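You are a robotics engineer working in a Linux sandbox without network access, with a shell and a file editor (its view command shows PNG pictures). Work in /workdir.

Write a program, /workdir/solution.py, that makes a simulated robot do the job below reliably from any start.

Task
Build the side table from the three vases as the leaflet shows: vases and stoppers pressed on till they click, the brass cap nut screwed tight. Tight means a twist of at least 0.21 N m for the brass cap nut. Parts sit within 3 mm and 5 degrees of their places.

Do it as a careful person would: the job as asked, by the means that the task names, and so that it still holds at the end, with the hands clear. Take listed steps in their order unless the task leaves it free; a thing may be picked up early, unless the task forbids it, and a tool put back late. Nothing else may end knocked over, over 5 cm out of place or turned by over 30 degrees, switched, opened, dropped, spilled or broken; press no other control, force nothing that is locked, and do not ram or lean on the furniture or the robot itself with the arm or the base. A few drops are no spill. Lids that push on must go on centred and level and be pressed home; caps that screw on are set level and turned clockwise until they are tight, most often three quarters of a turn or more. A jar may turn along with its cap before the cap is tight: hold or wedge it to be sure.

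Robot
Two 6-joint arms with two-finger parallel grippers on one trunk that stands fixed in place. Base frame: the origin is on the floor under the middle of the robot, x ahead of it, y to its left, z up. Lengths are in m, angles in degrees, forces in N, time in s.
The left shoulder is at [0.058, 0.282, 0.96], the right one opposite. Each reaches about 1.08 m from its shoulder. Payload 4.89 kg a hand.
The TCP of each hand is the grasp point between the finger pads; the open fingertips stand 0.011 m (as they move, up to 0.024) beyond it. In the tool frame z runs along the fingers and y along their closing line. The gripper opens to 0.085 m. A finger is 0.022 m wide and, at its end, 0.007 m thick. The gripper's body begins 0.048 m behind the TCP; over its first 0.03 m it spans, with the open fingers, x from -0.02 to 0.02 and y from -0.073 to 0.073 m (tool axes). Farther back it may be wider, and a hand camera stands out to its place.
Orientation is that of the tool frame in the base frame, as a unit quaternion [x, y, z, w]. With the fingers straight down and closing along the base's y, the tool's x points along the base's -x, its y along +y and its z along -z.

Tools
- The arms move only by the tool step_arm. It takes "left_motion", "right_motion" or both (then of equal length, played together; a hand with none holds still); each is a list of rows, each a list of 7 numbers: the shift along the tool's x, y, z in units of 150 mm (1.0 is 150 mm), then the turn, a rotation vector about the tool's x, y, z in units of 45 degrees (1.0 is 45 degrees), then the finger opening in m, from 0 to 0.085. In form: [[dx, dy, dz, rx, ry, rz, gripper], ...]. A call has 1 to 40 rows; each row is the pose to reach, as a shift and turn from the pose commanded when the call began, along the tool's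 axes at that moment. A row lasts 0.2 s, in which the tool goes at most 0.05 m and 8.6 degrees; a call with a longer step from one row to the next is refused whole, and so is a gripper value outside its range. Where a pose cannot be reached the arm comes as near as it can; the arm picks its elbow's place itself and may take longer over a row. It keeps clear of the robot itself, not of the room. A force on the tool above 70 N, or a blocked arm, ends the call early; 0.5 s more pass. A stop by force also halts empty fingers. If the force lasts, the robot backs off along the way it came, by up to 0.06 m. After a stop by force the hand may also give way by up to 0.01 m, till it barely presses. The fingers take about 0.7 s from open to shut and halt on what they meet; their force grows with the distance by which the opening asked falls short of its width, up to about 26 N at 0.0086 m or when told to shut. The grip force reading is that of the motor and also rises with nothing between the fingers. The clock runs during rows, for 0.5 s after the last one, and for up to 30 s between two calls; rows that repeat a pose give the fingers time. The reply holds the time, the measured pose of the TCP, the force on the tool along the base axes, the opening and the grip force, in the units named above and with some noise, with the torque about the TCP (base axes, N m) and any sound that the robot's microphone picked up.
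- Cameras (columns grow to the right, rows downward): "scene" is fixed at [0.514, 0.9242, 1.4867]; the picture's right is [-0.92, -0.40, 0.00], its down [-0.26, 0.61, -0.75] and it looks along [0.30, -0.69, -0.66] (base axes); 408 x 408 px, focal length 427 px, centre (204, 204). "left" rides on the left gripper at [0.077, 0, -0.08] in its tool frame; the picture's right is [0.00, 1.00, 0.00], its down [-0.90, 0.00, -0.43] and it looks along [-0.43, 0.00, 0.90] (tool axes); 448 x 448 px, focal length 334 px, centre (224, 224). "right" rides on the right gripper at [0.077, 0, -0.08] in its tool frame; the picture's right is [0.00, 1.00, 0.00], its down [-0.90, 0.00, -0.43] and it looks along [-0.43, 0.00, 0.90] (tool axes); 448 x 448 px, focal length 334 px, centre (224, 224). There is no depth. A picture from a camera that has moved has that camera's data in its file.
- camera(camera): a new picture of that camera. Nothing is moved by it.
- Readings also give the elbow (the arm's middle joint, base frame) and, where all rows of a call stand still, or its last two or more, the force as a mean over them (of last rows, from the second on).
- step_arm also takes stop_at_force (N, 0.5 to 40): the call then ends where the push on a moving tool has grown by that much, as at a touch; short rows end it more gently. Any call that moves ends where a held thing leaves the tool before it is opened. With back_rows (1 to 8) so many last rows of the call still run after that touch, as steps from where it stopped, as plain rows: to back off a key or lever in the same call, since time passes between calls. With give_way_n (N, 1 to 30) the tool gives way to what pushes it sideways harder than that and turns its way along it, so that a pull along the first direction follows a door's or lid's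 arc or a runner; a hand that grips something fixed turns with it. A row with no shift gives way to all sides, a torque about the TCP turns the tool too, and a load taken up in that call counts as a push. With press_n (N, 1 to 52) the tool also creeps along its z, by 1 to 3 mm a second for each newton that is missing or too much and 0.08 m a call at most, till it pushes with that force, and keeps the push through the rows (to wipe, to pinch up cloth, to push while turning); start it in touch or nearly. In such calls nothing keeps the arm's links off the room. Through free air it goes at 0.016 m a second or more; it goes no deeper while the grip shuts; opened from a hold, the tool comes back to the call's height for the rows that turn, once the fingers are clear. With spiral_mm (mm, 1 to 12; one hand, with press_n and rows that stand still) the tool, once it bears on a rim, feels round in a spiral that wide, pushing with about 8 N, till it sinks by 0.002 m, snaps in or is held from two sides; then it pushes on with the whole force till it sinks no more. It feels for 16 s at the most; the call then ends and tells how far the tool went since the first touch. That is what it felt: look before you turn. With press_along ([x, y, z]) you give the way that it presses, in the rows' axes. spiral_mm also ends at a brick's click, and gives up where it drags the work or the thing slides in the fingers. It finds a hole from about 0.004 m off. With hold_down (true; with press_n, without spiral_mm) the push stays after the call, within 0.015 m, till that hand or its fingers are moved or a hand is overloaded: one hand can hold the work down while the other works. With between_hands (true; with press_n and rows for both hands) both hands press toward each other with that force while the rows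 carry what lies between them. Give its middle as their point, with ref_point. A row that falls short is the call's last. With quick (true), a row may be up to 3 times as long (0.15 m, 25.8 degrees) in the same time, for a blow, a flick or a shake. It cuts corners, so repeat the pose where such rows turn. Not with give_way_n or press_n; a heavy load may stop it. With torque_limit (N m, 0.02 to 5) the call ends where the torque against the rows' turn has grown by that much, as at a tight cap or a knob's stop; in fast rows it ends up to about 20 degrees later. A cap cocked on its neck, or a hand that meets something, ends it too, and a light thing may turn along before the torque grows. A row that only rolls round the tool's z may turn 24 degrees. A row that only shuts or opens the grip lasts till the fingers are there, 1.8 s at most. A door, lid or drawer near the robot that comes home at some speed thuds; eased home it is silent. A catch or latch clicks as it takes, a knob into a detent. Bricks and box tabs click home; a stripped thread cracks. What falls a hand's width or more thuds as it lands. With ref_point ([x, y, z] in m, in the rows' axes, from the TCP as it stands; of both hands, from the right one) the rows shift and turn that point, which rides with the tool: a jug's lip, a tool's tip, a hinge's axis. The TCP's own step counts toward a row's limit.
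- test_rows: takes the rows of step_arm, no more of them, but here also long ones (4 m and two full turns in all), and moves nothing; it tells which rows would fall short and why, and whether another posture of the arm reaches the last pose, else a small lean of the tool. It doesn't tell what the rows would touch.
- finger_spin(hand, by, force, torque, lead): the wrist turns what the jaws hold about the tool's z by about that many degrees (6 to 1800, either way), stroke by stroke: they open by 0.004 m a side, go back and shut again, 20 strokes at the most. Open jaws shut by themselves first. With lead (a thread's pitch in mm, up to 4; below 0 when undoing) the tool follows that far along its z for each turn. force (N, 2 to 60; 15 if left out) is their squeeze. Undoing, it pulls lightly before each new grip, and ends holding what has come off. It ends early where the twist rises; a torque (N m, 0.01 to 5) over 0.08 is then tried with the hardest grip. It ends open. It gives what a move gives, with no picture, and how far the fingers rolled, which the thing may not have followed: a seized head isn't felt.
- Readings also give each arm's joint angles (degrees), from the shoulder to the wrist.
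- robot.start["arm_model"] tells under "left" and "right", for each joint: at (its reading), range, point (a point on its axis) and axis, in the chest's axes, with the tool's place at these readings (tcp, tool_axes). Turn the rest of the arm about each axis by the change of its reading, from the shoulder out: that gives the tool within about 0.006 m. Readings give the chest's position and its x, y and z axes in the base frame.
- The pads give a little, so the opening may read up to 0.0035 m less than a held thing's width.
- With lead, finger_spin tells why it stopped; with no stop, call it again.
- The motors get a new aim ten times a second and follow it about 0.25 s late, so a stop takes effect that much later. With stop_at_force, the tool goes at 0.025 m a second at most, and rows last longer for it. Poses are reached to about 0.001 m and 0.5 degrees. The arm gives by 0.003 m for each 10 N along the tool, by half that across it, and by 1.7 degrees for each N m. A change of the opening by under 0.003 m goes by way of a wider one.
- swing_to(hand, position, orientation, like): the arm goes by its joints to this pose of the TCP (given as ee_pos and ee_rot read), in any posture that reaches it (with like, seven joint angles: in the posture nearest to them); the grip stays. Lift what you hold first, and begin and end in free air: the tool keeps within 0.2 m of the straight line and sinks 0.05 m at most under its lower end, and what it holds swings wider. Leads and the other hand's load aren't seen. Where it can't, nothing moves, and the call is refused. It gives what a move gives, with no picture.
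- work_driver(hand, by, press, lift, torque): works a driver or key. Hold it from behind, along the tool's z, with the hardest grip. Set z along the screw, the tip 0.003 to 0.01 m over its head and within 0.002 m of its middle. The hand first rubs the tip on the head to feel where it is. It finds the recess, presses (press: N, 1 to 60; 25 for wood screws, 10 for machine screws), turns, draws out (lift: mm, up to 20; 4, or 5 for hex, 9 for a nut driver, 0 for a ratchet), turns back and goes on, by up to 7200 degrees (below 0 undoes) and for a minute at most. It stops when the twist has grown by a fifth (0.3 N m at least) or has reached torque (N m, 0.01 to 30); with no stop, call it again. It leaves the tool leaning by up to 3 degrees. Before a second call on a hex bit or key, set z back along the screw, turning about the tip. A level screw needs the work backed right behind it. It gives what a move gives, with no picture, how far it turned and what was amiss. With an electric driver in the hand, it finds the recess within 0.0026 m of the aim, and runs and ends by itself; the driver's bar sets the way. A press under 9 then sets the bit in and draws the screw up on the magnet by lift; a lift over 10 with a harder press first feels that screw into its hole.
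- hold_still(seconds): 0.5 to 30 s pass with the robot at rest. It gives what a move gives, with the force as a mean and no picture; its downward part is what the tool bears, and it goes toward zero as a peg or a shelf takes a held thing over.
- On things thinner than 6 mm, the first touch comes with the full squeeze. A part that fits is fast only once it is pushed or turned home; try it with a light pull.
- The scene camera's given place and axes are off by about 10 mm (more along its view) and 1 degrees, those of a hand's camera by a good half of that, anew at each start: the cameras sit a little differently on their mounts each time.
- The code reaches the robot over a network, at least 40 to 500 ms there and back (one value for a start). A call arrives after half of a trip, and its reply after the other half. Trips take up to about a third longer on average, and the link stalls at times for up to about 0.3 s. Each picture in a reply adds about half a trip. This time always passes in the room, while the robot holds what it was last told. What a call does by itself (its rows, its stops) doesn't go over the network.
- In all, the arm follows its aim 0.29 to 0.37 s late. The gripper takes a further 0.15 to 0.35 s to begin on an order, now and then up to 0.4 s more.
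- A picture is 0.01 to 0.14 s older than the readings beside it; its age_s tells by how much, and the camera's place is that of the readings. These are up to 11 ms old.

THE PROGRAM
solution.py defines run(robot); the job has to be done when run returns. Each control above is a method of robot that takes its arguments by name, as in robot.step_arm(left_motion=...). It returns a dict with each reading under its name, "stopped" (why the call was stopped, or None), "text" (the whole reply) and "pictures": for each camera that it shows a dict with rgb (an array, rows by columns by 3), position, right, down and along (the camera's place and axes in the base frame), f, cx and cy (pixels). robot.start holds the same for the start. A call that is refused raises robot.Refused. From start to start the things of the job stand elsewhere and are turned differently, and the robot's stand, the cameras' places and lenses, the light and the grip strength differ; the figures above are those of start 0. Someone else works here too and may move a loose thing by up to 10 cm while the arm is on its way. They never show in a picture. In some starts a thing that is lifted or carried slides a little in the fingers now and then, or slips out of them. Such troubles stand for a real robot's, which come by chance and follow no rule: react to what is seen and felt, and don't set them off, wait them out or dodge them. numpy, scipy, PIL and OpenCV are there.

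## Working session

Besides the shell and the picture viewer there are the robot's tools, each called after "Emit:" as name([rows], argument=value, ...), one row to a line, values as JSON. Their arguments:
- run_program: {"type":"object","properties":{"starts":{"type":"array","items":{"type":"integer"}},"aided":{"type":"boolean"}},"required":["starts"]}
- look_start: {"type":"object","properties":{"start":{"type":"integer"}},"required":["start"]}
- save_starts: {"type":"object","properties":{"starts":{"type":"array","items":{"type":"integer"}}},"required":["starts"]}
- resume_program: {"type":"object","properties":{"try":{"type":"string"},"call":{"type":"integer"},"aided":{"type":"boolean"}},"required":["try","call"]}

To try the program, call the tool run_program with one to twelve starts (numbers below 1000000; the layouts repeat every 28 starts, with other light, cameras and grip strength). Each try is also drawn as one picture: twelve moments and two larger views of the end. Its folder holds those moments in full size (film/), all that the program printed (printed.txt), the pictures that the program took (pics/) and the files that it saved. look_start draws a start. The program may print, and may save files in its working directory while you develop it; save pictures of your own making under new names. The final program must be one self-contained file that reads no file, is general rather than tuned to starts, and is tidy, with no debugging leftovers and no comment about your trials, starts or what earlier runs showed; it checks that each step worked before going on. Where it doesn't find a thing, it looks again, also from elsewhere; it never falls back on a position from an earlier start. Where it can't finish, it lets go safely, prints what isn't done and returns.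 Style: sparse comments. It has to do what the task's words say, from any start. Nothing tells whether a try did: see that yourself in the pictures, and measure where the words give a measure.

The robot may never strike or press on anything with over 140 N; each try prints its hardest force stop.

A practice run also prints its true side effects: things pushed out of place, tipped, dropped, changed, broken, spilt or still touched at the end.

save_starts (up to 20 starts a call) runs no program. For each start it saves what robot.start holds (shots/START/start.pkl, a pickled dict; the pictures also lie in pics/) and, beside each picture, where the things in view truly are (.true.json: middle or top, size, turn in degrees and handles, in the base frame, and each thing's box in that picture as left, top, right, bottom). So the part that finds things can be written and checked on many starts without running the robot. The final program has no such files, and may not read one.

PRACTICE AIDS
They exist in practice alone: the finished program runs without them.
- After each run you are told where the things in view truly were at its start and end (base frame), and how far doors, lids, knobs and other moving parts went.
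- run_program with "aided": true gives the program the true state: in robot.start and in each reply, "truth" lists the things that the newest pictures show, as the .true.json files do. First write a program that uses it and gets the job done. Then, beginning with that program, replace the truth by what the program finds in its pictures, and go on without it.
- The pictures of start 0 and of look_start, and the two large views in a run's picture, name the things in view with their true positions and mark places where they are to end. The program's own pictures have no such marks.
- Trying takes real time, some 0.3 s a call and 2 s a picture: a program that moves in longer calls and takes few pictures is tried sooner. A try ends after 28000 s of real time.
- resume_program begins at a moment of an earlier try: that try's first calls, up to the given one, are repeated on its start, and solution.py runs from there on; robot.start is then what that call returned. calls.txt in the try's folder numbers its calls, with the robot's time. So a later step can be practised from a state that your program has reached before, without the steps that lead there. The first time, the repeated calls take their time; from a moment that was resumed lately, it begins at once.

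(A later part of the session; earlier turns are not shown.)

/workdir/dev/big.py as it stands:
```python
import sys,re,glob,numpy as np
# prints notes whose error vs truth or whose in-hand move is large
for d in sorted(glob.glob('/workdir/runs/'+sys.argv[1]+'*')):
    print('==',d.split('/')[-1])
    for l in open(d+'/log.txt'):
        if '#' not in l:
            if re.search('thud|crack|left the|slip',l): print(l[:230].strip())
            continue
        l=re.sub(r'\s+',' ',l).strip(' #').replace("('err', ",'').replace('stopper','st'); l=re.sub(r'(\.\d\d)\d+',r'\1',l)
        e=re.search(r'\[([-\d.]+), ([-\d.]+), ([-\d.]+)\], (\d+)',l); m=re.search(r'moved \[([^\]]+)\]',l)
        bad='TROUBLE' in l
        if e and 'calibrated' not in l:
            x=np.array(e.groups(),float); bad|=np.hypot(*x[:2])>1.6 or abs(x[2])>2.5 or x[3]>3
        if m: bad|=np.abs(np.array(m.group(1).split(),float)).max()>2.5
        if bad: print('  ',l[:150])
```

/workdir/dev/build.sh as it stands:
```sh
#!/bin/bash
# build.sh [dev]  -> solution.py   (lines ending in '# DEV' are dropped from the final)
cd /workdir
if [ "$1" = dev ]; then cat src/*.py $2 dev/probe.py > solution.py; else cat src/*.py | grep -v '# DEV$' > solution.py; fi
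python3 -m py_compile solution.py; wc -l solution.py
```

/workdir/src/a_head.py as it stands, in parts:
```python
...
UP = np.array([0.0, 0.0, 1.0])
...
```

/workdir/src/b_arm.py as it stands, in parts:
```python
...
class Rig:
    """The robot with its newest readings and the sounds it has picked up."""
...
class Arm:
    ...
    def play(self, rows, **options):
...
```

Emit:
run_program(starts=[7,8,9,10,11,12,13,14,15,16], aided=true)

```text
start 7: the program ran to its end; ended at 652 s after 277 calls; force stops 0; side effects: none; picture: runs/021_start7/film.png
truly, at the start (base frame, m): round table base middle [0.807, 0.063, 0.763], turned -87.0 degrees; oak table top middle [0.8, 0.35, 0.796], turned -90.0 degrees; white vase middle [0.967, -0.134, 0.806], turned -91.0 degrees; white stopper middle [0.805, -0.218, 0.762], turned -107.0 degrees; teal vase middle [0.955, -0.267, 0.799], turned 107.0 degrees; teal stopper middle [0.772, -0.344, 0.762], turned -173.0 degrees; yellow vase middle [0.787, -0.121, 0.792], turned -91.0 degrees; yellow stopper middle [0.704, -0.328, 0.764], turned -91.0 degrees; brass cap nut middle [0.705, -0.202, 0.748], turned -113.0 degrees; leaflet middle [1.027, 0.259, 0.887], turned -94.0 degrees
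truly, at the end (base frame, m): round table base middle [0.807, 0.063, 0.763], turned -87.0 degrees; oak table top middle [0.807, 0.063, 1.163], turned -116.0 degrees; white vase middle [0.807, 0.063, 0.834], turned -68.0 degrees; yellow stopper middle [0.807, 0.063, 1.155], turned -68.0 degrees; brass cap nut middle [0.807, 0.062, 1.184], turned -177.0 degrees
teal stopper: it did not click home
teal stopper: it did not click home
The side table is built.

start 8: the program ran to its end; ended at 392 s after 202 calls; force stops 0; side effects: none; picture: runs/021_start8/film.png
truly, at the start (base frame, m): round table base middle [0.784, 0.277, 0.763], turned -93.0 degrees; oak table top middle [0.75, 0.55, 0.796], turned -90.0 degrees; white vase middle [0.947, 0.072, 0.806], turned -74.0 degrees; white stopper middle [0.645, -0.084, 0.762], turned -11.0 degrees; teal vase middle [0.887, -0.087, 0.799], turned 100.0 degrees; teal stopper middle [0.763, -0.05, 0.762], turned 107.0 degrees; yellow vase middle [0.735, 0.092, 0.792], turned -83.0 degrees; yellow stopper middle [0.616, 0.17, 0.764], turned -107.0 degrees; brass cap nut middle [0.627, -0.012, 0.748], turned 128.0 degrees
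truly, at the end (base frame, m): round table base middle [0.783, 0.276, 0.763], turned -93.0 degrees; oak table top middle [0.783, 0.277, 1.163], turned -101.0 degrees; white vase middle [0.783, 0.276, 0.834], turned -58.0 degrees; white stopper middle [0.783, 0.276, 0.908], turned 48.0 degrees; teal vase middle [0.783, 0.276, 0.971], turned 123.0 degrees; teal stopper middle [0.783, 0.276, 1.037], turned 125.0 degrees; yellow vase middle [0.783, 0.276, 1.094], turned -75.0 degrees; yellow stopper middle [0.783, 0.276, 1.155], turned -112.0 degrees; brass cap nut middle [0.783, 0.276, 1.184], turned 132.0 degrees
The side table is built.

start 9: the program ran to its end; ended at 181 s after 71 calls; force stops 0; side effects: vt vase1 is still touched; picture: runs/021_start9/film.png
truly, at the start (base frame, m): round table base middle [0.735, 0.075, 0.763], turned -87.0 degrees; oak table top middle [0.75, 0.35, 0.796], turned -90.0 degrees; white vase middle [0.983, -0.084, 0.806], turned -60.0 degrees; white stopper middle [0.752, -0.21, 0.762], turned -84.0 degrees; teal vase middle [0.854, -0.231, 0.799], turned 96.0 degrees; teal stopper middle [0.741, -0.313, 0.762], turned 179.0 degrees; yellow vase middle [0.661, -0.118, 0.792], turned -88.0 degrees; yellow stopper middle [0.625, -0.246, 0.764], turned -88.0 degrees; brass cap nut middle [0.682, -0.317, 0.748], turned 179.0 degrees; leaflet middle [0.998, 0.32, 0.887], turned -91.0 degrees
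truly, at the end (base frame, m): round table base middle [0.735, 0.075, 0.763], turned -87.0 degrees; oak table top middle [0.75, 0.35, 0.796], turned -90.0 degrees; white vase middle [0.983, -0.08, 0.876], turned -85.0 degrees; white stopper middle [0.752, -0.21, 0.762], turned -84.0 degrees; teal vase middle [0.854, -0.231, 0.799], turned 96.0 degrees; teal stopper middle [0.741, -0.313, 0.762], turned 179.0 degrees; yellow vase middle [0.661, -0.118, 0.792], turned -88.0 degrees; yellow stopper middle [0.625, -0.246, 0.764], turned -88.0 degrees; brass cap nut middle [0.682, -0.317, 0.748], turned 179.0 degrees; leaflet middle [0.998, 0.32, 0.887], turned -91.0 degrees
white vase: the right arm has no clear route
white vase: the right arm has no clear route
white vase: the right arm has no clear route
Stopped: the right arm has no clear route. Not fitted: white vase, white stopper, teal vase, teal stopper, yellow vase, yellow stopper, oak top, cap nut.

start 10: the program ran to its end; ended at 440 s after 241 calls; force stops 1, the hardest at 70 N; side effects: vt vase3 is still touched; vt stopper3 is still touched; picture: runs/021_start10/film.png
truly, at the start (base frame, m): round table base middle [0.755, 0.122, 0.763], turned -76.0 degrees; oak table top middle [0.75, 0.4, 0.796], turned -90.0 degrees; white vase middle [0.857, -0.1, 0.806], turned 93.0 degrees; white stopper middle [0.743, -0.16, 0.762], turned -102.0 degrees; teal vase middle [0.882, -0.245, 0.799], turned -2.0 degrees; teal stopper middle [0.779, -0.262, 0.762], turned -105.0 degrees; yellow vase middle [0.735, -0.065, 0.792], turned -90.0 degrees; yellow stopper middle [0.651, -0.137, 0.764], turned -4.0 degrees; brass cap nut middle [0.648, -0.222, 0.748], turned 25.0 degrees
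truly, at the end (base frame, m): round table base middle [0.755, 0.122, 0.763], turned -76.0 degrees; oak table top middle [0.75, 0.4, 0.796], turned -90.0 degrees; white vase middle [0.755, 0.122, 0.834], turned 109.0 degrees; white stopper middle [0.755, 0.122, 0.908], turned -138.0 degrees; teal vase middle [0.755, 0.122, 0.971], turned 24.0 degrees; teal stopper middle [0.755, 0.122, 1.037], turned -78.0 degrees; yellow vase middle [0.652, -0.137, 0.792], turned -97.0 degrees; yellow stopper middle [0.653, -0.137, 0.853], turned -5.0 degrees
yellow vase: it is not where it was
yellow vase: the yellow vase slipped out of the fingers
yellow stopper: it did not click home
yellow stopper: it keeps moving in the fingers
yellow stopper: it did not click home
Stopped: the right arm was stopped on its way. Not fitted: yellow stopper, oak top, cap nut.

start 11: the program ran to its end; ended at 405 s after 205 calls; force stops 0; side effects: none; picture: runs/021_start11/film.png
truly, at the start (base frame, m): round table base middle [0.772, 0.128, 0.763], turned -97.0 degrees; oak table top middle [0.75, 0.4, 0.796], turned -90.0 degrees; white vase middle [0.947, -0.08, 0.806], turned -69.0 degrees; white stopper middle [0.649, -0.07, 0.762], turned -9.0 degrees; teal vase middle [0.903, -0.234, 0.799], turned -31.0 degrees; teal stopper middle [0.747, -0.178, 0.762], turned -178.0 degrees; yellow vase middle [0.769, -0.066, 0.792], turned -116.0 degrees; yellow stopper middle [0.666, -0.265, 0.764], turned -42.0 degrees; brass cap nut middle [0.637, -0.165, 0.748], turned -141.0 degrees; leaflet middle [1.0, 0.231, 0.887], turned -98.0 degrees
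truly, at the end (base frame, m): round table base middle [0.772, 0.129, 0.763], turned -97.0 degrees; oak table top middle [0.773, 0.129, 1.163], turned -112.0 degrees; white vase middle [0.772, 0.129, 0.834], turned -53.0 degrees; white stopper middle [0.772, 0.129, 0.908], turned 1.0 degrees; teal vase middle [0.772, 0.129, 0.971], turned -1.0 degrees; teal stopper middle [0.772, 0.129, 1.037], turned -162.0 degrees; yellow vase middle [0.773, 0.129, 1.094], turned -105.0 degrees; yellow stopper middle [0.773, 0.129, 1.155], turned -25.0 degrees; brass cap nut middle [0.773, 0.129, 1.184], turned -120.0 degrees
The side table is built.

start 12: the program ran to its end; ended at 539 s after 220 calls; force stops 0; side effects: none; picture: runs/021_start12/film.png
truly, at the start (base frame, m): round table base middle [0.746, 0.114, 0.763], turned -82.0 degrees; oak table top middle [0.75, 0.4, 0.796], turned -90.0 degrees; white vase middle [1.006, -0.096, 0.806], turned 159.0 degrees; white stopper middle [0.615, -0.275, 0.762], turned -151.0 degrees; teal vase middle [0.878, -0.252, 0.799], turned -106.0 degrees; teal stopper middle [0.718, -0.201, 0.762], turned 81.0 degrees; yellow vase middle [0.717, -0.089, 0.792], turned -174.0 degrees; yellow stopper middle [0.621, -0.154, 0.764], turned 8.0 degrees; brass cap nut middle [0.629, -0.055, 0.748], turned -147.0 degrees
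truly, at the end (base frame, m): round table base middle [0.745, 0.116, 0.763], turned -82.0 degrees; oak table top middle [0.745, 0.117, 1.163], turned -114.0 degrees; white vase middle [0.745, 0.116, 0.834], turned 177.0 degrees; white stopper middle [0.745, 0.116, 0.908], turned -128.0 degrees; teal vase middle [0.745, 0.116, 0.971], turned -79.0 degrees; teal stopper middle [0.745, 0.116, 1.037], turned 103.0 degrees; yellow vase middle [0.745, 0.116, 1.094], turned -161.0 degrees; yellow stopper middle [0.745, 0.116, 1.155], turned 30.0 degrees; brass cap nut middle [0.745, 0.116, 1.185], turned 150.0 degrees
oak top: the hand met something on its way in
cap nut: step_arm was refused: row 2 steps farther than a row can; nothing moved
Stopped: the left arm fell short. Not fitted: cap nut.

start 13: the program ran to its end; ended at 490 s after 251 calls; force stops 0; side effects: none; picture: runs/021_start13/film.png
truly, at the start (base frame, m): round table base middle [0.806, 0.168, 0.763], turned -98.0 degrees; oak table top middle [0.75, 0.45, 0.796], turned -90.0 degrees; white vase middle [0.883, -0.043, 0.806], turned -90.0 degrees; white stopper middle [1.005, -0.089, 0.762], turned 24.0 degrees; teal vase middle [0.832, -0.183, 0.799], turned -5.0 degrees; teal stopper middle [0.725, -0.197, 0.762], turned -65.0 degrees; yellow vase middle [0.711, -0.035, 0.792], turned -104.0 degrees; yellow stopper middle [0.635, 0.057, 0.764], turned 85.0 degrees; brass cap nut middle [0.645, -0.133, 0.748], turned 105.0 degrees
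truly, at the end (base frame, m): round table base middle [0.806, 0.168, 0.763], turned -98.0 degrees; oak table top middle [0.806, 0.167, 1.163], turned -109.0 degrees; white vase middle [0.806, 0.168, 0.834], turned -76.0 degrees; white stopper middle [0.806, 0.168, 0.908], turned 7.0 degrees; teal vase middle [0.806, 0.168, 0.971], turned 17.0 degrees; teal stopper middle [0.806, 0.168, 1.037], turned -43.0 degrees; yellow vase middle [0.806, 0.168, 1.094], turned -94.0 degrees; yellow stopper middle [0.806, 0.168, 1.155], turned 94.0 degrees; brass cap nut middle [0.806, 0.168, 1.184], turned 134.0 degrees
yellow stopper: it is not where it was
oak top: it did not go over the stud
The side table is built.

start 14: the program ran to its end; ended at 443 s after 211 calls; force stops 0; side effects: none; picture: runs/021_start14/film.png
truly, at the start (base frame, m): round table base middle [0.771, 0.217, 0.763], turned -90.0 degrees; oak table top middle [0.75, 0.5, 0.796], turned -90.0 degrees; white vase middle [0.879, 0.035, 0.806], turned -94.0 degrees; white stopper middle [0.643, -0.12, 0.762], turned -178.0 degrees; teal vase middle [0.892, -0.105, 0.799], turned 3.0 degrees; teal stopper middle [0.788, -0.125, 0.762], turned -109.0 degrees; yellow vase middle [0.733, 0.0, 0.792], turned -105.0 degrees; yellow stopper middle [0.591, -0.041, 0.764], turned 145.0 degrees; brass cap nut middle [0.627, 0.046, 0.748], turned -161.0 degrees; leaflet middle [0.988, 0.467, 0.887], turned -88.0 degrees
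truly, at the end (base frame, m): round table base middle [0.772, 0.218, 0.763], turned -90.0 degrees; oak table top middle [0.773, 0.218, 1.163], turned -105.0 degrees; white vase middle [0.772, 0.218, 0.834], turned -81.0 degrees; teal vase middle [0.772, 0.218, 0.971], turned 24.0 degrees; teal stopper middle [0.772, 0.218, 1.037], turned -87.0 degrees; yellow vase middle [0.772, 0.218, 1.094], turned -93.0 degrees; yellow stopper middle [0.772, 0.218, 1.155], turned 159.0 degrees; brass cap nut middle [0.772, 0.218, 1.184], turned -160.0 degrees
The side table is built.

start 15: the program ran to its end; ended at 430 s after 204 calls; force stops 0; side effects: none; picture: runs/021_start15/film.png
truly, at the start (base frame, m): round table base middle [0.795, 0.131, 0.763], turned -95.0 degrees; oak table top middle [0.75, 0.4, 0.796], turned -90.0 degrees; white vase middle [0.945, -0.09, 0.806], turned -7.0 degrees; white stopper middle [0.629, -0.062, 0.762], turned -99.0 degrees; teal vase middle [0.827, -0.248, 0.799], turned -58.0 degrees; teal stopper middle [0.7, -0.162, 0.762], turned -167.0 degrees; yellow vase middle [0.724, -0.062, 0.792], turned -87.0 degrees; yellow stopper middle [0.818, -0.109, 0.764], turned -77.0 degrees; brass cap nut middle [0.62, -0.235, 0.748], turned -106.0 degrees
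truly, at the end (base frame, m): round table base middle [0.795, 0.131, 0.763], turned -95.0 degrees; oak table top middle [0.796, 0.132, 1.163], turned -112.0 degrees; white vase middle [0.795, 0.131, 0.834], turned 9.0 degrees; white stopper middle [0.795, 0.131, 0.908], turned -92.0 degrees; teal vase middle [0.795, 0.131, 0.971], turned -32.0 degrees; teal stopper middle [0.795, 0.131, 1.037], turned -149.0 degrees; yellow vase middle [0.795, 0.131, 1.094], turned -76.0 degrees; yellow stopper middle [0.795, 0.131, 1.155], turned -62.0 degrees; brass cap nut middle [0.795, 0.131, 1.184], turned -73.0 degrees
The side table is built.

start 16: the program ran to its end; ended at 466 s after 214 calls; force stops 0; side effects: none; picture: runs/021_start16/film.png
truly, at the start (base frame, m): round table base middle [0.783, 0.283, 0.763], turned -94.0 degrees; oak table top middle [0.8, 0.55, 0.796], turned -90.0 degrees; white vase middle [0.913, 0.095, 0.806], turned -95.0 degrees; white stopper middle [0.785, 0.101, 0.762], turned -179.0 degrees; teal vase middle [0.963, -0.089, 0.799], turned -89.0 degrees; teal stopper middle [0.848, -0.078, 0.762], turned 28.0 degrees; yellow vase middle [0.673, -0.098, 0.792], turned 175.0 degrees; yellow stopper middle [0.763, -0.019, 0.764], turned 177.0 degrees; brass cap nut middle [0.67, 0.093, 0.748], turned -68.0 degrees
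truly, at the end (base frame, m): round table base middle [0.784, 0.283, 0.763], turned -94.0 degrees; oak table top middle [0.785, 0.284, 1.163], turned -100.0 degrees; white vase middle [0.784, 0.283, 0.834], turned -82.0 degrees; white stopper middle [0.784, 0.283, 0.908], turned -155.0 degrees; teal vase middle [0.784, 0.283, 0.971], turned -65.0 degrees; teal stopper middle [0.784, 0.283, 1.037], turned 50.0 degrees; yellow vase middle [0.784, 0.283, 1.094], turned -165.0 degrees; yellow stopper middle [0.784, 0.283, 1.155], turned -163.0 degrees; brass cap nut middle [0.784, 0.283, 1.184], turned -73.0 degrees
The side table is built.
```

```bash
cd /workdir; python3 dev/big.py 021
```

```text
== 021_start10
   spot yellow vase 0.05 [78.4, -37.0, -0.4], 0, -84.0)
   TROUBLE it is not where it was
122 236.4 step_arm {'right_motion': 5} [0.6573, -0.0369, 0.8765] F [0.3, -0.2, 0.1] T [0.03, 0.0, -0.03] w 0.0001 stopped in row 5 (right hand): the held thing left the tool; the commanded pose is now the
   TROUBLE the yellow vase slipped out of the fingers
   hold yellow vase 0.63 moved [-1.13 -0.61 -8.92] tilt [0.92 0.61] [-0.5, 0.3, -7.1], 2, -76.0)
   hold yellow vase 0.67 moved [0.08 0.18 1.28] tilt [ 0.30 -0.56] [-0.0, -0.2, -6.2], 3, -76.0)
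   pressed snap -0.00 [1.3, 1.6, -6.4], 1, -77.0)
   TROUBLE it did not click home
   hold yellow st 0.78 moved [-1.27 -3.90 3.03 ] tilt [7.24 8.79] [0.5, 0.4, 2.3], 0, 19.0)
   hold yellow st 0.95 moved [ 3.25 3.65 -0.95] tilt [-8.28 -9.95] [0.2, -0.5, 1.2], 12, 19.0)
   hold yellow st 0.93 moved [-1.23 -1.73 -8.93] tilt [-0.07 -0.13] [1.2, 0.1, -3.8], 1, 15.0)
   hold yellow st 0.94 moved [0.63 1.37 2.56] tilt [-1.79 -1.91] [0.4, 1.0, -0.6], 1, 16.0)
   TROUBLE it keeps moving in the fingers
   TROUBLE it did not click home
== 021_start11
   hold yellow st 0.96 moved [ 0.55 0.20 -2.55] tilt [-1.00 -0.56] [0.8, -0.3, -1.0], 1, -24.0)
   hold yellow st 0.91 moved [-3.49 -0.73 -5.02] tilt [-1.06 0.07 ] [-0.4, -0.0, -0.9], 2, -25.0)
   hold yellow st 0.76 moved [ 4.01 -0.05 -6.84] tilt [-3.93 -0.51] [1.9, -0.6, -7.6], 1, -25.0)
   hold yellow st 0.76 moved [-0.55 0.12 -0.07] tilt [ 0.07 -0.15] [1.6, -0.8, -8.4], 3, -25.0)
   pressed snap -0.00 [1.7, -0.5, -8.4], 0, -25.0)
   spot cap nut 0.79 [1.1, -1.4, -0.2], 0, -141.0)
   stroke 341.56 0.03 [0.1, -1.6, -0.2], 0, -120.0)
== 021_start12
   tower 0.97 [-0.9, 1.5, -0.1], 0, -82.0) [0.74 0.11 0.76]
   pressed snap 0.00 [-1.2, 1.3, 0.4], 0, -161.0)
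   TROUBLE the hand met something on its way in
   tower 0.78 [-0.7, 1.5, -0.0], 0, -82.0) [0.74 0.11 1.15]
   TROUBLE step_arm was refused: row 2 steps farther than a row can; nothing moved
== 021_start13
   hold white st 0.89 moved [-0.08 -0.50 1.97] tilt [-0.06 0.96] [0.0, -0.4, 3.0], 1, 7.0)
   spot yellow st 0.02 [-2.2, 51.8, -0.5], 0, 86.0)
   TROUBLE it is not where it was
   TROUBLE it did not go over the stud
   hold cap nut 0.61 moved [ 0.50 -0.01 -0.24] tilt [0.38 0.11 ] [1.6, 0.3, -1.0], 0, 110.0)
   stroke 57.41 0.03 [1.7, -0.9, -0.1], 0, 53.0)
== 021_start14
   hold white st 0.93 moved [-0.12 -0.28 2.89] tilt [ 0.36 -0.08] [0.2, -0.5, 2.7], 0, -135.0)
   hold oak top 0.57 moved [ 1.48 -4.89 0.10] tilt [ 1.58 -1.01 ] [1.6, -4.8, 5.1], 4, -105.0)
   hold oak top 0.93 moved [-1.46 4.42 -4.33] tilt [ 1.90 -0.23 ] [-0.0, -0.7, 0.6], 2, -105.0)
== 021_start15
   hold white vase 0.88 moved [ 0.91 -0.03 0.54] tilt [-0.51 -0.25] [0.1, 0.1, 2.6], 0, 9.0)
   pressed snap 0.00 [0.3, 0.0, 2.6], 0, 9.0)
   hold teal st 0.98 moved [ 0.00 -0.40 2.28] tilt [0.20 0.01 ] [-0.5, -0.6, 2.8], 0, -149.0)
   hold oak top 0.91 moved [-0.01 -0.36 -0.50] tilt [ 2.78 -1.44] [-1.4, -1.0, 1.0], 3, -112.0)
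== 021_start16
   hold oak top 0.89 moved [ 0.28 -0.95 0.15] tilt [ 3.35 -1.04] [-0.1, 0.1, 1.2], 4, -100.0)
== 021_start7
   TROUBLE it did not click home
   TROUBLE it did not click home
== 021_start8
   pressed snap 0.00 [-0.7, -0.7, 2.6], 0, -58.0)
   hold yellow st 1.0 moved [ 0.96 0.52 -3.83] tilt [-1.36 -1.83] [0.1, 1.5, -2.3], 1, -112.0)
== 021_start9
   TROUBLE the right arm has no clear route
   TROUBLE the right arm has no clear route
   TROUBLE the right arm has no clear route
```

```bash
cd /workdir; cat > dev/seg.sh <<'E'
#!/bin/bash
# seg.sh run from to : compact log between calls
awk -v a=$2 -v b=$3 '$1 ~ /^[0-9]+$/ {n=$1} n>=a && n<=b' /workdir/runs/$1/log.txt | sed -E "s/ camera \{'camera': '(.)[a-z]*'.*/ cam \1/; s/step_arm \{'(.)[a-z]*_motion': /\1/; s/\('err', //; s/  */ /g; s/(\.[0-9]{4})[0-9]+/\1/g; s/ T \[[^]]*\]//; s/'stop_at_force'/saf/; s/\(.{4,5} hand\)//" | cut -c1-${4:-170}
E
chmod +x dev/seg.sh; dev/seg.sh 021_start10 118 241
```

```text
118 230.2 cam r
 # spot yellow vase 0.92 [0.8, -0.4, -0.2], 0, -84.0)
119 231.6 r2, saf: 5} [0.6562, -0.036, 0.8467] F [-0.1, -0.4, -0.3] w 0.0693 
120 231.6 cam r
 # spot yellow vase 0.9 [0.8, -0.5, -0.1], 0, -84.0)
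121 234.2 r2} [0.6563, -0.0361, 0.847] F [-0.4, 0.4, 0.4] w 0.0434 
122 236.4 r5} [0.6573, -0.0369, 0.8765] F [0.3, -0.2, 0.1] w 0.0001 stopped in row 5 : the held thing left the tool; the commanded pose is now the 
 # TROUBLE the yellow vase slipped out of the fingers
123 238.2 r2} [0.6573, -0.0369, 0.8765] F [-0.4, 0.9, 0.2] w 0.0201 
124 240.0 r5} [0.657, -0.0361, 0.9563] F [0.5, -0.4, 1.0] w 0.0201 
125 241.8 r5} [0.5579, -0.1254, 1.0236] F [1.1, 0.0, 0.2] w 0.0201 
126 241.8 cam r
127 245.6 r14} [0.5536, 0.0087, 1.0343] F [-0.4, -0.4, 0.3] w 0.0201 
128 245.6 cam r
 # plan yellow vase 0.8 right (45, 180) None
129 250.2 r14} [0.6553, -0.0357, 0.9364] F [0.5, 0.7, 0.0] w 0.0692 
130 250.2 cam r
 # spot yellow vase 0.94 [0.9, -0.3, -0.6], 0, -84.0)
131 253.1 r6, saf: 5} [0.6559, -0.0356, 0.8916] F [-0.5, 0.0, -0.4] w 0.0692 
132 253.1 cam r
 # spot yellow vase 0.94 [1.0, -0.3, -0.5], 0, -84.0)
133 256.0 r6, saf: 5} [0.6566, -0.0366, 0.8469] F [1.0, -0.5, -0.3] w 0.0692 
134 256.0 cam r
 # spot yellow vase 0.9 [1.1, -0.5, -0.2], 0, -84.0)
135 258.6 r2} [0.6565, -0.0365, 0.8471] F [0.4, -0.2, -0.3] w 0.0434 
136 260.4 r5} [0.6558, -0.0377, 0.8767] F [-0.1, 0.0, -1.2] w 0.0434 
137 263.7 r12} [0.6635, 0.0169, 1.1837] F [-0.4, 0.3, -1.6] w 0.0434 
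138 263.7 cam r
 # hold yellow vase 0.68 moved [-1.1813 -1.1783 1.9932] tilt [1.02 1.6829] [0.9, 0.7, 1.2], 1, -77.0)
 # tower 0.9 [0.5, 0.5, 0.0], 0, -76.0) [0.7555 0.1224 1.0416]
139 266.6 r8} [0.7514, 0.1161, 1.1705] F [-0.4, 0.7, -2.1] w 0.0434 
140 267.8 r2} [0.7516, 0.1163, 1.1731] F [-0.3, 0.0, -2.1] w 0.0434 
141 267.8 cam r
 # hold yellow vase 0.63 moved [-1.1345 -0.6114 -8.9278] tilt [0.9234 0.6197] [-0.5, 0.3, -7.1], 2, -76.0)
142 269.4 r2} [0.7497, 0.1153, 1.1805] F [-0.5, 0.8, -1.9] w 0.0434 
143 270.6 r2} [0.751, 0.1161, 1.1816] F [0.6, 0.3, -1.7] w 0.0434 
144 270.6 cam r
 # hold yellow vase 0.67 moved [0.0857 0.183 1.2813] tilt [ 0.3051 -0.5618] [-0.0, -0.2, -6.2], 3, -76.0)
145 274.4 r13, saf: 5} [0.7492, 0.1161, 1.1504] F [0.4, 0.2, -0.8] w 0.0434 
146 275.9 r4} [0.7495, 0.1165, 1.1484] F [1.6, 2.4, 4.0] w 0.0434 {'heard': 'snap'}
 # pressed snap -0.0056 [1.3, 1.6, -6.4], 1, -77.0)
147 278.5 r2} [0.7499, 0.1169, 1.1484] F [0.5, -0.4, 0.6] w 0.0698 
148 280.1 r4} [0.7502, 0.1157, 1.1922] F [-0.2, -0.4, -0.8] w 0.0698 
 # plan yellow stopper 2.6 right (45, 180) None
149 285.6 r20} [0.6455, -0.1407, 0.8588] F [0.1, 0.1, -0.1] w 0.0727 
150 285.6 cam r
 # spot yellow stopper 0.94 [0.9, -1.0, 0.4], 0, -4.0)
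151 288.5 r6, saf: 5} [0.6478, -0.1403, 0.8135] F [0.3, 0.6, -1.0] w 0.0727 
152 288.5 cam r
 # spot yellow stopper 0.98 [0.8, -0.6, 0.4], 0, -4.0)
153 291.5 r6, saf: 5} [0.6467, -0.1405, 0.7688] F [0.5, -1.0, 0.7] w 0.0727 
154 291.5 cam r
 # spot yellow stopper 0.96 [0.7, -0.8, 0.4], 0, -4.0)
155 293.9 r2} [0.6466, -0.1405, 0.7689] F [-0.6, -0.5, 0.0] w 0.0443 
156 295.6 r5} [0.6466, -0.1405, 0.7986] F [-0.5, 0.2, -0.8] w 0.0443 
157 300.0 r17} [0.6917, 0.0492, 1.2093] F [0.3, 0.0, -1.3] w 0.0443 
158 300.0 cam r
 # hold yellow stopper 0.99 moved [0.8068 0.1898 0.7887] tilt [-0.6394 -1.0095] [1.0, -0.6, 0.7], 0, 16.0)
 # tower 0.95 [0.5, 0.6, 0.0], 0, -76.0) [0.7556 0.1225 1.1448]
159 302.2 r6} [0.7527, 0.1183, 1.1844] F [-0.1, 0.2, -0.6] w 0.0443 
160 303.4 r2} [0.7516, 0.1182, 1.1838] F [-0.7, 0.5, -0.5] w 0.0443 
161 303.4 cam r
 # hold yellow stopper 0.94 moved [ 0.2657 0.8647 -2.0154] tilt [-0.4833 -0.7714] [0.9, 0.8, -1.0], 1, 16.0)
162 306.0 r11, saf: 5} [0.7507, 0.1176, 1.1654] F [1.8, 0.9, 1.4] w 0.0443 stopped in row 9 : the force on the tool changed by as much as was asked; the 
163 307.6 r4} [0.7503, 0.1174, 1.1653] F [2.7, 1.3, 4.5] w 0.0443 
164 309.2 r4} [0.7502, 0.1173, 1.1652] F [1.3, 0.9, 8.3] w 0.0443 
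165 310.7 r4} [0.7501, 0.1173, 1.1651] F [4.0, 0.6, 15.0] w 0.0443 
166 312.3 r4} [0.7502, 0.1173, 1.165] F [1.6, 1.5, 20.0] w 0.0443 
167 313.9 r4} [0.7501, 0.1172, 1.1648] F [2.1, 1.4, 23.6] w 0.0443 
 # pressed 0.0047 [0.5, 0.8, -0.9], 1, 16.0)
 # TROUBLE it did not click home
168 315.8 r6} [0.7525, 0.1186, 1.1902] F [-0.4, 0.5, -0.5] w 0.0443 
169 320.0 r16} [0.6467, -0.1416, 1.2495] F [0.0, 0.2, -1.3] w 0.0443 
170 323.9 r16} [0.6465, -0.1408, 0.802] F [-0.6, 0.2, -0.7] w 0.0443 
171 323.9 cam r
 # hold yellow stopper 0.99 moved [-2.2068 -1.7723 -1.9317] tilt [0.2678 0.4262] [0.8, -0.3, 1.2], 0, -1.0)
172 327.4 r14, saf: 2} [0.6484, -0.1393, 0.7735] F [0.1, -0.2, 0.2] w 0.0443 stopped in row 14 : the force on the tool changed by as much as was asked; the 
173 329.6 r2} [0.6484, -0.1393, 0.7735] F [0.5, 0.7, -0.2] w 0.072 
174 331.2 r4} [0.6485, -0.1402, 0.8187] F [0.3, 0.1, 0.0] w 0.072 
175 333.6 r8} [0.5353, -0.2116, 1.0234] F [-0.4, -0.9, 0.0] w 0.072 
176 333.6 cam r
177 337.4 r14} [0.551, -0.0794, 1.0345] F [-0.5, 0.2, -0.2] w 0.072 
178 337.4 cam r
 # plan yellow stopper 2.8 right (45, 180) None
179 342.2 r15} [0.6485, -0.1413, 0.8577] F [1.1, -0.3, 0.6] w 0.072 
180 342.2 cam r
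 # spot yellow stopper 0.91 [0.9, -1.0, 0.4], 0, 0.0)
181 345.1 r6, saf: 5} [0.645, -0.1409, 0.8138] F [0.1, -1.2, -0.2] w 0.072 
182 345.1 cam r
 # spot yellow stopper 0.97 [0.7, -0.9, 0.4], 0, 0.0)
183 348.0 r6, saf: 5} [0.6468, -0.1389, 0.7694] F [0.0, 0.3, -0.3] w 0.072 
184 348.0 cam r
 # spot yellow stopper 0.98 [0.4, -1.1, 0.4], 0, 0.0)
185 349.4 r2, saf: 5} [0.6475, -0.1414, 0.7694] F [0.2, 0.2, 0.2] w 0.072 
186 349.4 cam r
 # spot yellow stopper 0.99 [0.4, -0.8, 0.4], 0, 0.0)
187 351.8 r2} [0.6474, -0.1415, 0.7695] F [-1.3, -0.2, -0.2] w 0.0446 
188 353.6 r5} [0.647, -0.1411, 0.7984] F [1.0, -0.1, -1.7] w 0.0446 
189 357.9 r17} [0.6952, 0.0509, 1.2118] F [-0.1, -0.5, -0.6] w 0.0446 
190 357.9 cam r
 # hold yellow stopper 0.78 moved [-1.2724 -3.9041 3.031 ] tilt [7.2465 8.7946] [0.5, 0.4, 2.3], 0, 19.0)
 # tower 0.94 [0.4, 0.6, 0.0], 0, -76.0) [0.7555 0.1224 1.1448]
191 360.1 r6} [0.7515, 0.1189, 1.1801] F [0.3, 0.6, 0.0] w 0.0446 
192 361.3 r2} [0.751, 0.1172, 1.181] F [-0.4, -0.5, 0.0] w 0.0446 
193 361.3 cam r
 # hold yellow stopper 0.95 moved [ 3.2564 3.6509 -0.9526] tilt [-8.2812 -9.9564] [0.2, -0.5, 1.2], 12, 19.0)
194 362.9 r3} [0.7504, 0.1189, 1.1843] F [-0.4, -0.1, -1.1] w 0.0447 
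195 364.1 r2} [0.7517, 0.1182, 1.1842] F [0.0, -0.2, -0.3] w 0.0447 
196 364.1 cam r
 # hold yellow stopper 0.93 moved [-1.2399 -1.7384 -8.9321] tilt [-0.0757 -0.1392] [1.2, 0.1, -3.8], 1, 15.0)
197 365.4 r2} [0.753, 0.1206, 1.1932] F [-0.5, 0.2, -0.7] w 0.0447 
198 366.6 r2} [0.753, 0.1206, 1.1929] F [0.3, -0.1, -0.3] w 0.0447 
199 366.6 cam r
 # hold yellow stopper 0.94 moved [0.6343 1.3764 2.5635] tilt [-1.7971 -1.9177] [0.4, 1.0, -0.6], 1, 16.0)
200 367.9 r2} [0.7533, 0.1207, 1.1912] F [0.3, 0.0, -1.2] w 0.0447 
201 369.1 r2} [0.7533, 0.1207, 1.1904] F [0.4, -0.8, -0.6] w 0.0447 
202 369.1 cam r
 # hold yellow stopper 0.93 moved [-1.8552 -1.9739 1.7182] tilt [2.8692 2.8699] [-0.5, -0.0, 0.5], 2, 16.0)
 # TROUBLE it keeps moving in the fingers
203 371.3 r6} [0.7527, 0.1201, 1.2316] F [0.5, -0.6, -0.1] w 0.0447 
204 375.0 r14} [0.6484, -0.1364, 1.1737] F [-0.3, -0.4, 0.0] w 0.0447 
205 378.6 r14} [0.6496, -0.1368, 0.8029] F [0.7, 0.1, 0.5] w 0.0447 
206 378.6 cam r
 # hold yellow stopper 0.93 moved [ 2.0361 1.2415 -0.9027] tilt [-3.1443 -1.8885] [0.6, -0.2, 0.2], 3, -5.0)
207 381.9 r13, saf: 2} [0.6499, -0.1391, 0.7745] F [0.2, -0.2, 0.1] w 0.0447 stopped in row 13 : the force on the tool changed by as much as was asked; the 
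208 383.5 r2} [0.6499, -0.1391, 0.7745] F [0.1, -0.3, 0.0] w 0.0721 
209 385.1 r4} [0.6486, -0.1396, 0.8194] F [0.8, 0.1, -0.4] w 0.0721 
210 387.6 r8} [0.5369, -0.2125, 1.0224] F [1.1, 0.1, 0.1] w 0.0721 
211 387.6 cam r
212 391.4 r14} [0.5512, -0.0796, 1.0352] F [0.3, -0.1, 0.2] w 0.0721 
213 391.4 cam r
 # plan yellow stopper 2.8 right (45, 180) None
214 396.2 r15} [0.6441, -0.1399, 0.8585] F [-0.5, 0.2, 0.1] w 0.0721 
215 396.2 cam r
 # spot yellow stopper 0.91 [0.9, -0.9, 0.4], 0, -5.0)
216 399.1 r6, saf: 5} [0.6484, -0.1412, 0.8137] F [1.1, 0.0, 0.2] w 0.0721 
217 399.1 cam r
 # spot yellow stopper 0.97 [0.7, -0.8, 0.4], 0, -5.0)
218 402.1 r6, saf: 5} [0.6449, -0.1428, 0.7694] F [-0.5, 0.2, -0.1] w 0.0721 
219 402.1 cam r
 # spot yellow stopper 0.98 [0.6, -0.9, 0.4], 0, -5.0)
220 403.4 r2, saf: 5} [0.6471, -0.1414, 0.7681] F [0.2, 0.1, 0.1] w 0.0721 
221 403.4 cam r
 # spot yellow stopper 0.98 [0.6, -1.0, 0.3], 0, -5.0)
222 406.2 r2} [0.6471, -0.1415, 0.7681] F [0.3, -0.8, -0.3] w 0.0443 
223 408.0 r5} [0.6475, -0.1413, 0.7978] F [0.7, -0.7, -1.0] w 0.0443 
224 412.3 r17} [0.6949, 0.0547, 1.207] F [-0.8, 0.5, 0.4] w 0.0443 
225 412.3 cam r
 # hold yellow stopper 0.99 moved [ 0.5887 -0.2967 1.1152] tilt [0.4748 0.3352] [1.0, -0.6, 1.5], 0, 15.0)
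 # tower 0.94 [0.6, 0.7, 0.0], 0, -76.0) [0.7556 0.1225 1.1448]
226 414.5 r6} [0.7511, 0.1166, 1.1839] F [0.5, 0.2, -0.3] w 0.0443 
227 415.7 r2} [0.7515, 0.119, 1.1827] F [0.2, 0.2, -1.4] w 0.0443 
228 415.7 cam r
 # hold yellow stopper 0.95 moved [ 0.9419 1.4392 -2.3911] tilt [-2.1105 -2.2051] [0.7, 0.2, -1.2], 1, 15.0)
229 417.1 r2} [0.7512, 0.1176, 1.1848] F [-0.3, 0.2, -0.9] w 0.0443 
230 418.2 r2} [0.7519, 0.119, 1.1857] F [0.9, 0.2, -1.6] w 0.0443 
231 418.2 cam r
 # hold yellow stopper 0.95 moved [ 0.1445 -0.1155 -0.122 ] tilt [ 0.0966 -0.1589] [1.1, -0.0, -1.6], 2, 15.0)
232 421.0 r12, saf: 5} [0.7511, 0.1189, 1.1649] F [1.4, -0.4, 0.6] w 0.0443 stopped in row 10 : the force on the tool changed by as much as was asked; the 
233 422.6 r4} [0.7508, 0.1194, 1.1648] F [1.9, -0.3, 5.5] w 0.0443 
234 424.2 r4} [0.7507, 0.119, 1.1644] F [1.6, 0.0, 9.1] w 0.0443 
235 425.7 r4} [0.7509, 0.1188, 1.1638] F [2.0, 1.0, 11.8] w 0.0443 
236 427.3 r4} [0.7511, 0.1188, 1.1635] F [1.3, 1.1, 15.4] w 0.0443 
237 428.9 r4} [0.7505, 0.1184, 1.1628] F [4.5, 1.0, 20.1] w 0.0443 
238 430.4 r4} [0.7503, 0.1182, 1.1624] F [5.7, 2.5, 24.1] w 0.0443 
 # pressed 0.0029 [0.7, 0.2, -1.7], 2, 15.0)
 # TROUBLE it did not click home
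239 432.4 r6} [0.7521, 0.1196, 1.187] F [-0.8, -0.5, -2.3] w 0.0443 {'heard': 'pop'}
240 436.5 r16} [0.6459, -0.1405, 1.2479] F [-0.4, -0.5, -2.5] w 0.0443 
241 440.4 r16} [0.6476, -0.1393, 0.8422] F [-3.4, -1.7, 3.5] w 0.0443 stopped in row 16 : the force on the tool passed its limit at 70 N (the readin {'heard': 'snap', 'st
 # cpu 69.4690
```

View /workdir/runs/021_start10/film.png

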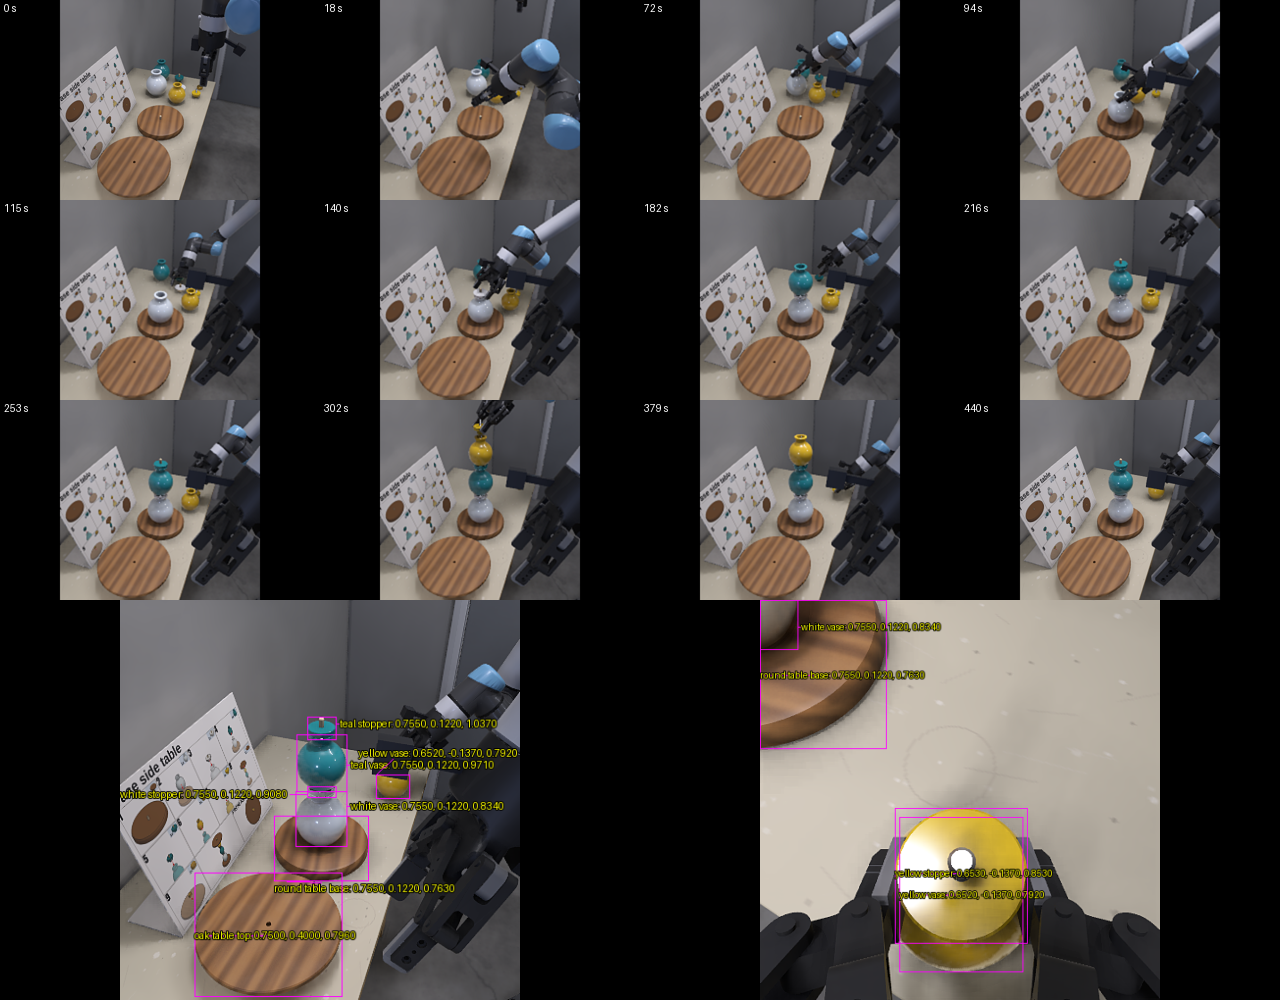

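```bash
cd /workdir; grep -n "TROUBLE" -B11 runs/021_start7/log.txt | sed -E "s/step_arm \{'(.)[a-z]*_motion': /\1/; s/\('err', //; s/  */ /g; s/^[0-9]+[-:]//" | grep -v camera | cut -c1-140; echo; for f in runs/02[01]*/log.txt; do grep -B4 "# pressed snap" $f | grep -E "^[0-9]|pressed" | sed -E 's/.*F \[[^,]*, [^,]*, ([^]]*)\].*/\1/; s/.*pressed.*/|/' | tr '\n' ' '; echo; done
```

```text
92 228.9 r6} [0.801, 0.0629, 1.0682] F [-0.9, -0.2, -0.8] T [-0.01, -0.03, 0.01] w 0.0513 
93 230.4 r2} [0.8011, 0.0616, 1.0693] F [-0.2, -0.7, -0.6] T [0.0, 0.04, -0.02] w 0.0513 
 # hold teal stopper 0.96 moved [-0.2298 0.1626 -0.1315] tilt [ 0.0253 -0.1778] [-0.2, 0.4, 0.2], 1, -144.0)
95 233.9 r12, 'stop_at_force': 5} [0.8019, 0.0622, 1.0488] F [0.7, 1.4, 0.3] T [0.02, -0.03, -0.01] w 0.0513 stopped in row 10 (right hand):
96 235.7 r4} [0.8018, 0.0622, 1.0488] F [0.2, 0.7, 4.4] T [0.15, -0.03, -0.02] w 0.0513 
97 237.6 r4} [0.8016, 0.0622, 1.0486] F [1.8, 1.9, 9.1] T [0.14, -0.05, -0.02] w 0.0513 
98 239.4 r4} [0.8015, 0.0621, 1.0486] F [1.9, 2.5, 13.1] T [0.16, -0.12, -0.01] w 0.0513 
99 241.3 r4} [0.8014, 0.0619, 1.0484] F [2.0, 2.5, 17.1] T [0.18, -0.16, -0.03] w 0.0513 
100 243.2 r4} [0.8013, 0.0619, 1.0483] F [3.7, 3.6, 22.7] T [0.22, -0.19, 0.04] w 0.0513 
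 # pressed 0.005168148705404718 [0.1, 0.8, 0.3], 0, -144.0)
 # TROUBLE it did not click home
--
124 297.8 r6} [0.8015, 0.0608, 1.0702] F [-0.7, -0.1, -0.5] T [-0.02, 0.01, 0.02] w 0.051 
125 299.2 r2} [0.8013, 0.0619, 1.0691] F [-0.1, 0.2, 0.1] T [-0.02, -0.01, -0.02] w 0.051 
 # hold teal stopper 0.96 moved [ 0.1516 -0.403 -0.1378] tilt [-0.2898 0.2101] [0.2, 0.6, -0.1], 1, -144.0)
127 302.9 r12, 'stop_at_force': 5} [0.8015, 0.0619, 1.0487] F [-0.6, 0.0, 0.6] T [0.02, 0.03, -0.02] w 0.051 stopped in row 10 (right hand):
128 304.7 r4} [0.8014, 0.0618, 1.0487] F [-0.1, -0.4, 5.8] T [-0.06, -0.03, -0.01] w 0.051 
129 306.6 r4} [0.8013, 0.0617, 1.0486] F [1.9, 0.8, 9.0] T [-0.05, -0.12, 0.04] w 0.051 
130 308.4 r4} [0.8011, 0.0617, 1.0485] F [2.2, -0.3, 15.3] T [0.0, -0.11, 0.08] w 0.051 
131 310.3 r4} [0.801, 0.0616, 1.0484] F [3.0, -0.1, 19.3] T [-0.02, -0.13, 0.07] w 0.051 
132 312.1 r4} [0.8008, 0.0617, 1.048] F [3.2, -1.7, 23.6] T [0.31, -0.17, -0.06] w 0.051 
 # pressed 0.004748070390728776 [-0.2, 0.5, -0.1], 1, -144.0)
 # TROUBLE it did not click home

-2.7 -2.7 -4.4 | -0.4 -0.4 -1.1 | -2.0 -2.0 -1.5 | 0.8 4.3 7.2 9.9 | -1.9 -1.9 -2.0 | 12.4 17.4 17.9 20.1 | 
-2.7 -4.0 -3.1 2.1 | -1.2 -0.4 3.6 6.4 | -2.5 -2.5 -4.1 | 3.8 -0.4 1.6 3.0 | -1.6 -1.6 0.2 | 10.0 14.2 17.8 21.9 | 
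-3.7 -3.7 -2.9 | 7.5 7.2 11.1 14.6 | -4.2 -4.2 -2.8 | -0.3 -0.3 -2.2 | -0.9 -0.9 -0.2 | 2.8 6.8 8.3 11.1 | 
-3.8 -3.8 -4.5 | -0.7 -0.7 0.0 | -3.0 -3.0 -3.8 | -0.4 -0.4 -1.5 | -0.4 -0.7 1.1 3.9 | -1.1 -1.1 0.0 | 
-3.2 -3.2 -4.2 | 0.3 0.3 0.4 | -1.8 -1.8 -2.3 | -1.2 -1.2 1.0 | -1.4 -1.4 -2.0 | 0.1 0.5 0.5 3.8 | 

-3.8 -3.8 -3.6 | 3.7 6.3 10.3 15.6 | -3.0 -3.0 -3.1 | -0.6 -0.6 -2.2 | -1.7 -0.8 4.0 | 
-4.2 -4.2 -3.0 | 0.4 0.4 -1.5 | -3.2 -3.2 -3.6 | -0.5 -0.5 -2.1 | -2.3 -2.3 -1.4 | 1.0 3.6 6.7 | 
-3.4 -3.4 -4.5 | -0.4 0.1 4.2 7.3 | -3.3 -3.3 -4.1 | 9.5 14.0 16.0 17.5 | -1.7 -1.7 -1.0 | -0.5 -0.5 0.0 | 
-3.3 -3.3 -4.4 | 1.6 0.7 3.1 4.2 | -2.4 -2.4 -2.5 | -0.5 -0.5 -0.3 | -2.4 -2.4 -0.9 | -0.1 -0.1 0.1 | 
-4.0 -4.0 -2.6 | 1.8 2.1 4.3 6.4 | -1.7 -1.7 -3.2 | -0.3 -0.3 1.9 | -1.7 -1.7 -1.1 | -0.5 -0.5 -2.3 | 
-3.0 -3.0 -3.2 | 0.1 0.1 1.5 | -2.2 -2.2 -3.1 | -0.2 -0.2 -0.9 | -2.3 -2.3 -2.5 | 1.1 3.1 5.2 7.0 | 
-3.3 -3.3 -4.0 | -0.2 -0.2 -1.4 | -3.0 -3.0 -3.0 | 1.3 3.1 5.8 10.1 | -1.1 -1.1 -1.6 | -0.3 -0.3 -1.0 | 
-3.3 -3.3 -2.5 | -0.7 -0.7 0.0 | -2.4 -2.4 -1.8 | 0.5 0.5 1.4 | -1.9 -1.9 -1.3 | 1.0 4.0 5.0 8.7 | 
-3.3 -3.3 -2.6 | -0.4 -0.4 -1.3 | -2.4 -2.4 -1.9 | 0.0 0.0 -0.8 | -1.1 -1.1 -0.9 | -0.9 -0.9 -0.3 | 
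```

```bash
cd /workdir; cat > /tmp/exp.py <<'E'
def run(robot):
    rig = Rig(robot); arm = Arm(rig,'right'); arm.opening = 0
    down = (-UP @ arm.axes).tolist()
    r = arm.play(np.zeros((3,6)), press_n=15, spiral_mm=3, press_along=down)
    print({k:v for k,v in r.items() if not k.startswith(('left','chest','text','pict','truth','right_j','right_el'))})
E
dev/build.sh dev /tmp/exp.py
```

```text
1123 solution.py
```

Emit:
resume_program(try="021_start7", call=95)

```text
start 7: the program ran to its end; ended at 252 s after 1 calls; force stops 0; side effects: vt vase2 is still touched; vt stopper2 is still touched; picture: runs/022_start7/film.png
truly, at the start (base frame, m): round table base middle [0.807, 0.063, 0.763], turned -87.0 degrees; oak table top middle [0.8, 0.35, 0.796], turned -90.0 degrees; white vase middle [0.967, -0.134, 0.806], turned -91.0 degrees; white stopper middle [0.805, -0.218, 0.762], turned -107.0 degrees; teal vase middle [0.955, -0.267, 0.799], turned 107.0 degrees; teal stopper middle [0.772, -0.344, 0.762], turned -173.0 degrees; yellow vase middle [0.787, -0.121, 0.792], turned -91.0 degrees; yellow stopper middle [0.704, -0.328, 0.764], turned -91.0 degrees; brass cap nut middle [0.705, -0.202, 0.748], turned -113.0 degrees; leaflet middle [1.027, 0.259, 0.887], turned -94.0 degrees
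truly, at the end (base frame, m): round table base middle [0.807, 0.062, 0.763], turned -86.0 degrees; oak table top middle [0.8, 0.35, 0.796], turned -90.0 degrees; white vase middle [0.807, 0.062, 0.834], turned -67.0 degrees; teal vase middle [0.807, 0.063, 0.971], turned 132.0 degrees; teal stopper middle [0.808, 0.063, 1.042], turned -142.0 degrees; yellow vase middle [0.787, -0.121, 0.792], turned -91.0 degrees; yellow stopper middle [0.704, -0.328, 0.764], turned -91.0 degrees; leaflet middle [1.027, 0.259, 0.887], turned -94.0 degrees
{'stopped': None, 'clock': 251.5, 'right_ee_pos': [0.8022, 0.0627, 1.0484], 'right_ee_rot': [0.924, 0.05, 0.378, -0.013], 'right_force': [-4.3, -6.9, 7.1], 'right_mean force': [1.54, 0.16, 7.4], 'right_torque': [-0.29, 0.04, -0.17], 'right_grip_width': 0.0513, 'right_gripper_force': 43.6, "right joints allow a turn about the tool's z of": [330.0, -10.0], 'the right tool went since the first touch': [0.0006, 0.0005, -0.0004]}
```

Emit:
resume_program(try="021_start10", call=162)

```text
start 10: the program ran to its end; ended at 323 s after 1 calls; force stops 0; side effects: vt vase3 is still touched; vt stopper3 is still touched; picture: runs/023_start10/film.png
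truly, at the start (base frame, m): round table base middle [0.755, 0.122, 0.763], turned -76.0 degrees; oak table top middle [0.75, 0.4, 0.796], turned -90.0 degrees; white vase middle [0.857, -0.1, 0.806], turned 93.0 degrees; white stopper middle [0.743, -0.16, 0.762], turned -102.0 degrees; teal vase middle [0.882, -0.245, 0.799], turned -2.0 degrees; teal stopper middle [0.779, -0.262, 0.762], turned -105.0 degrees; yellow vase middle [0.735, -0.065, 0.792], turned -90.0 degrees; yellow stopper middle [0.651, -0.137, 0.764], turned -4.0 degrees; brass cap nut middle [0.648, -0.222, 0.748], turned 25.0 degrees
truly, at the end (base frame, m): round table base middle [0.754, 0.121, 0.763], turned -76.0 degrees; oak table top middle [0.75, 0.4, 0.796], turned -90.0 degrees; white vase middle [0.754, 0.121, 0.834], turned 109.0 degrees; white stopper middle [0.754, 0.121, 0.908], turned -138.0 degrees; teal vase middle [0.754, 0.121, 0.971], turned 24.0 degrees; teal stopper middle [0.754, 0.121, 1.037], turned -78.0 degrees; yellow vase middle [0.754, 0.121, 1.094], turned -77.0 degrees; yellow stopper middle [0.755, 0.122, 1.159], turned 16.0 degrees; leaflet middle [0.974, 0.231, 0.887], turned -88.0 degrees
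{'stopped': None, 'clock': 323.4, 'right_ee_pos': [0.7521, 0.1176, 1.1636], 'right_ee_rot': [0.847, 0.384, 0.333, -0.155], 'right_force': [-1.1, 0.4, 6.7], 'right_mean force': [2.44, 1.65, 7.37], 'right_torque': [0.02, 0.02, 0.3], 'right_grip_width': 0.0443, 'right_gripper_force': 39.6, "right joints allow a turn about the tool's z of": [10.0, -330.0], 'the right tool went since the first touch': [0.0014, 0.0, -0.0017]}
```

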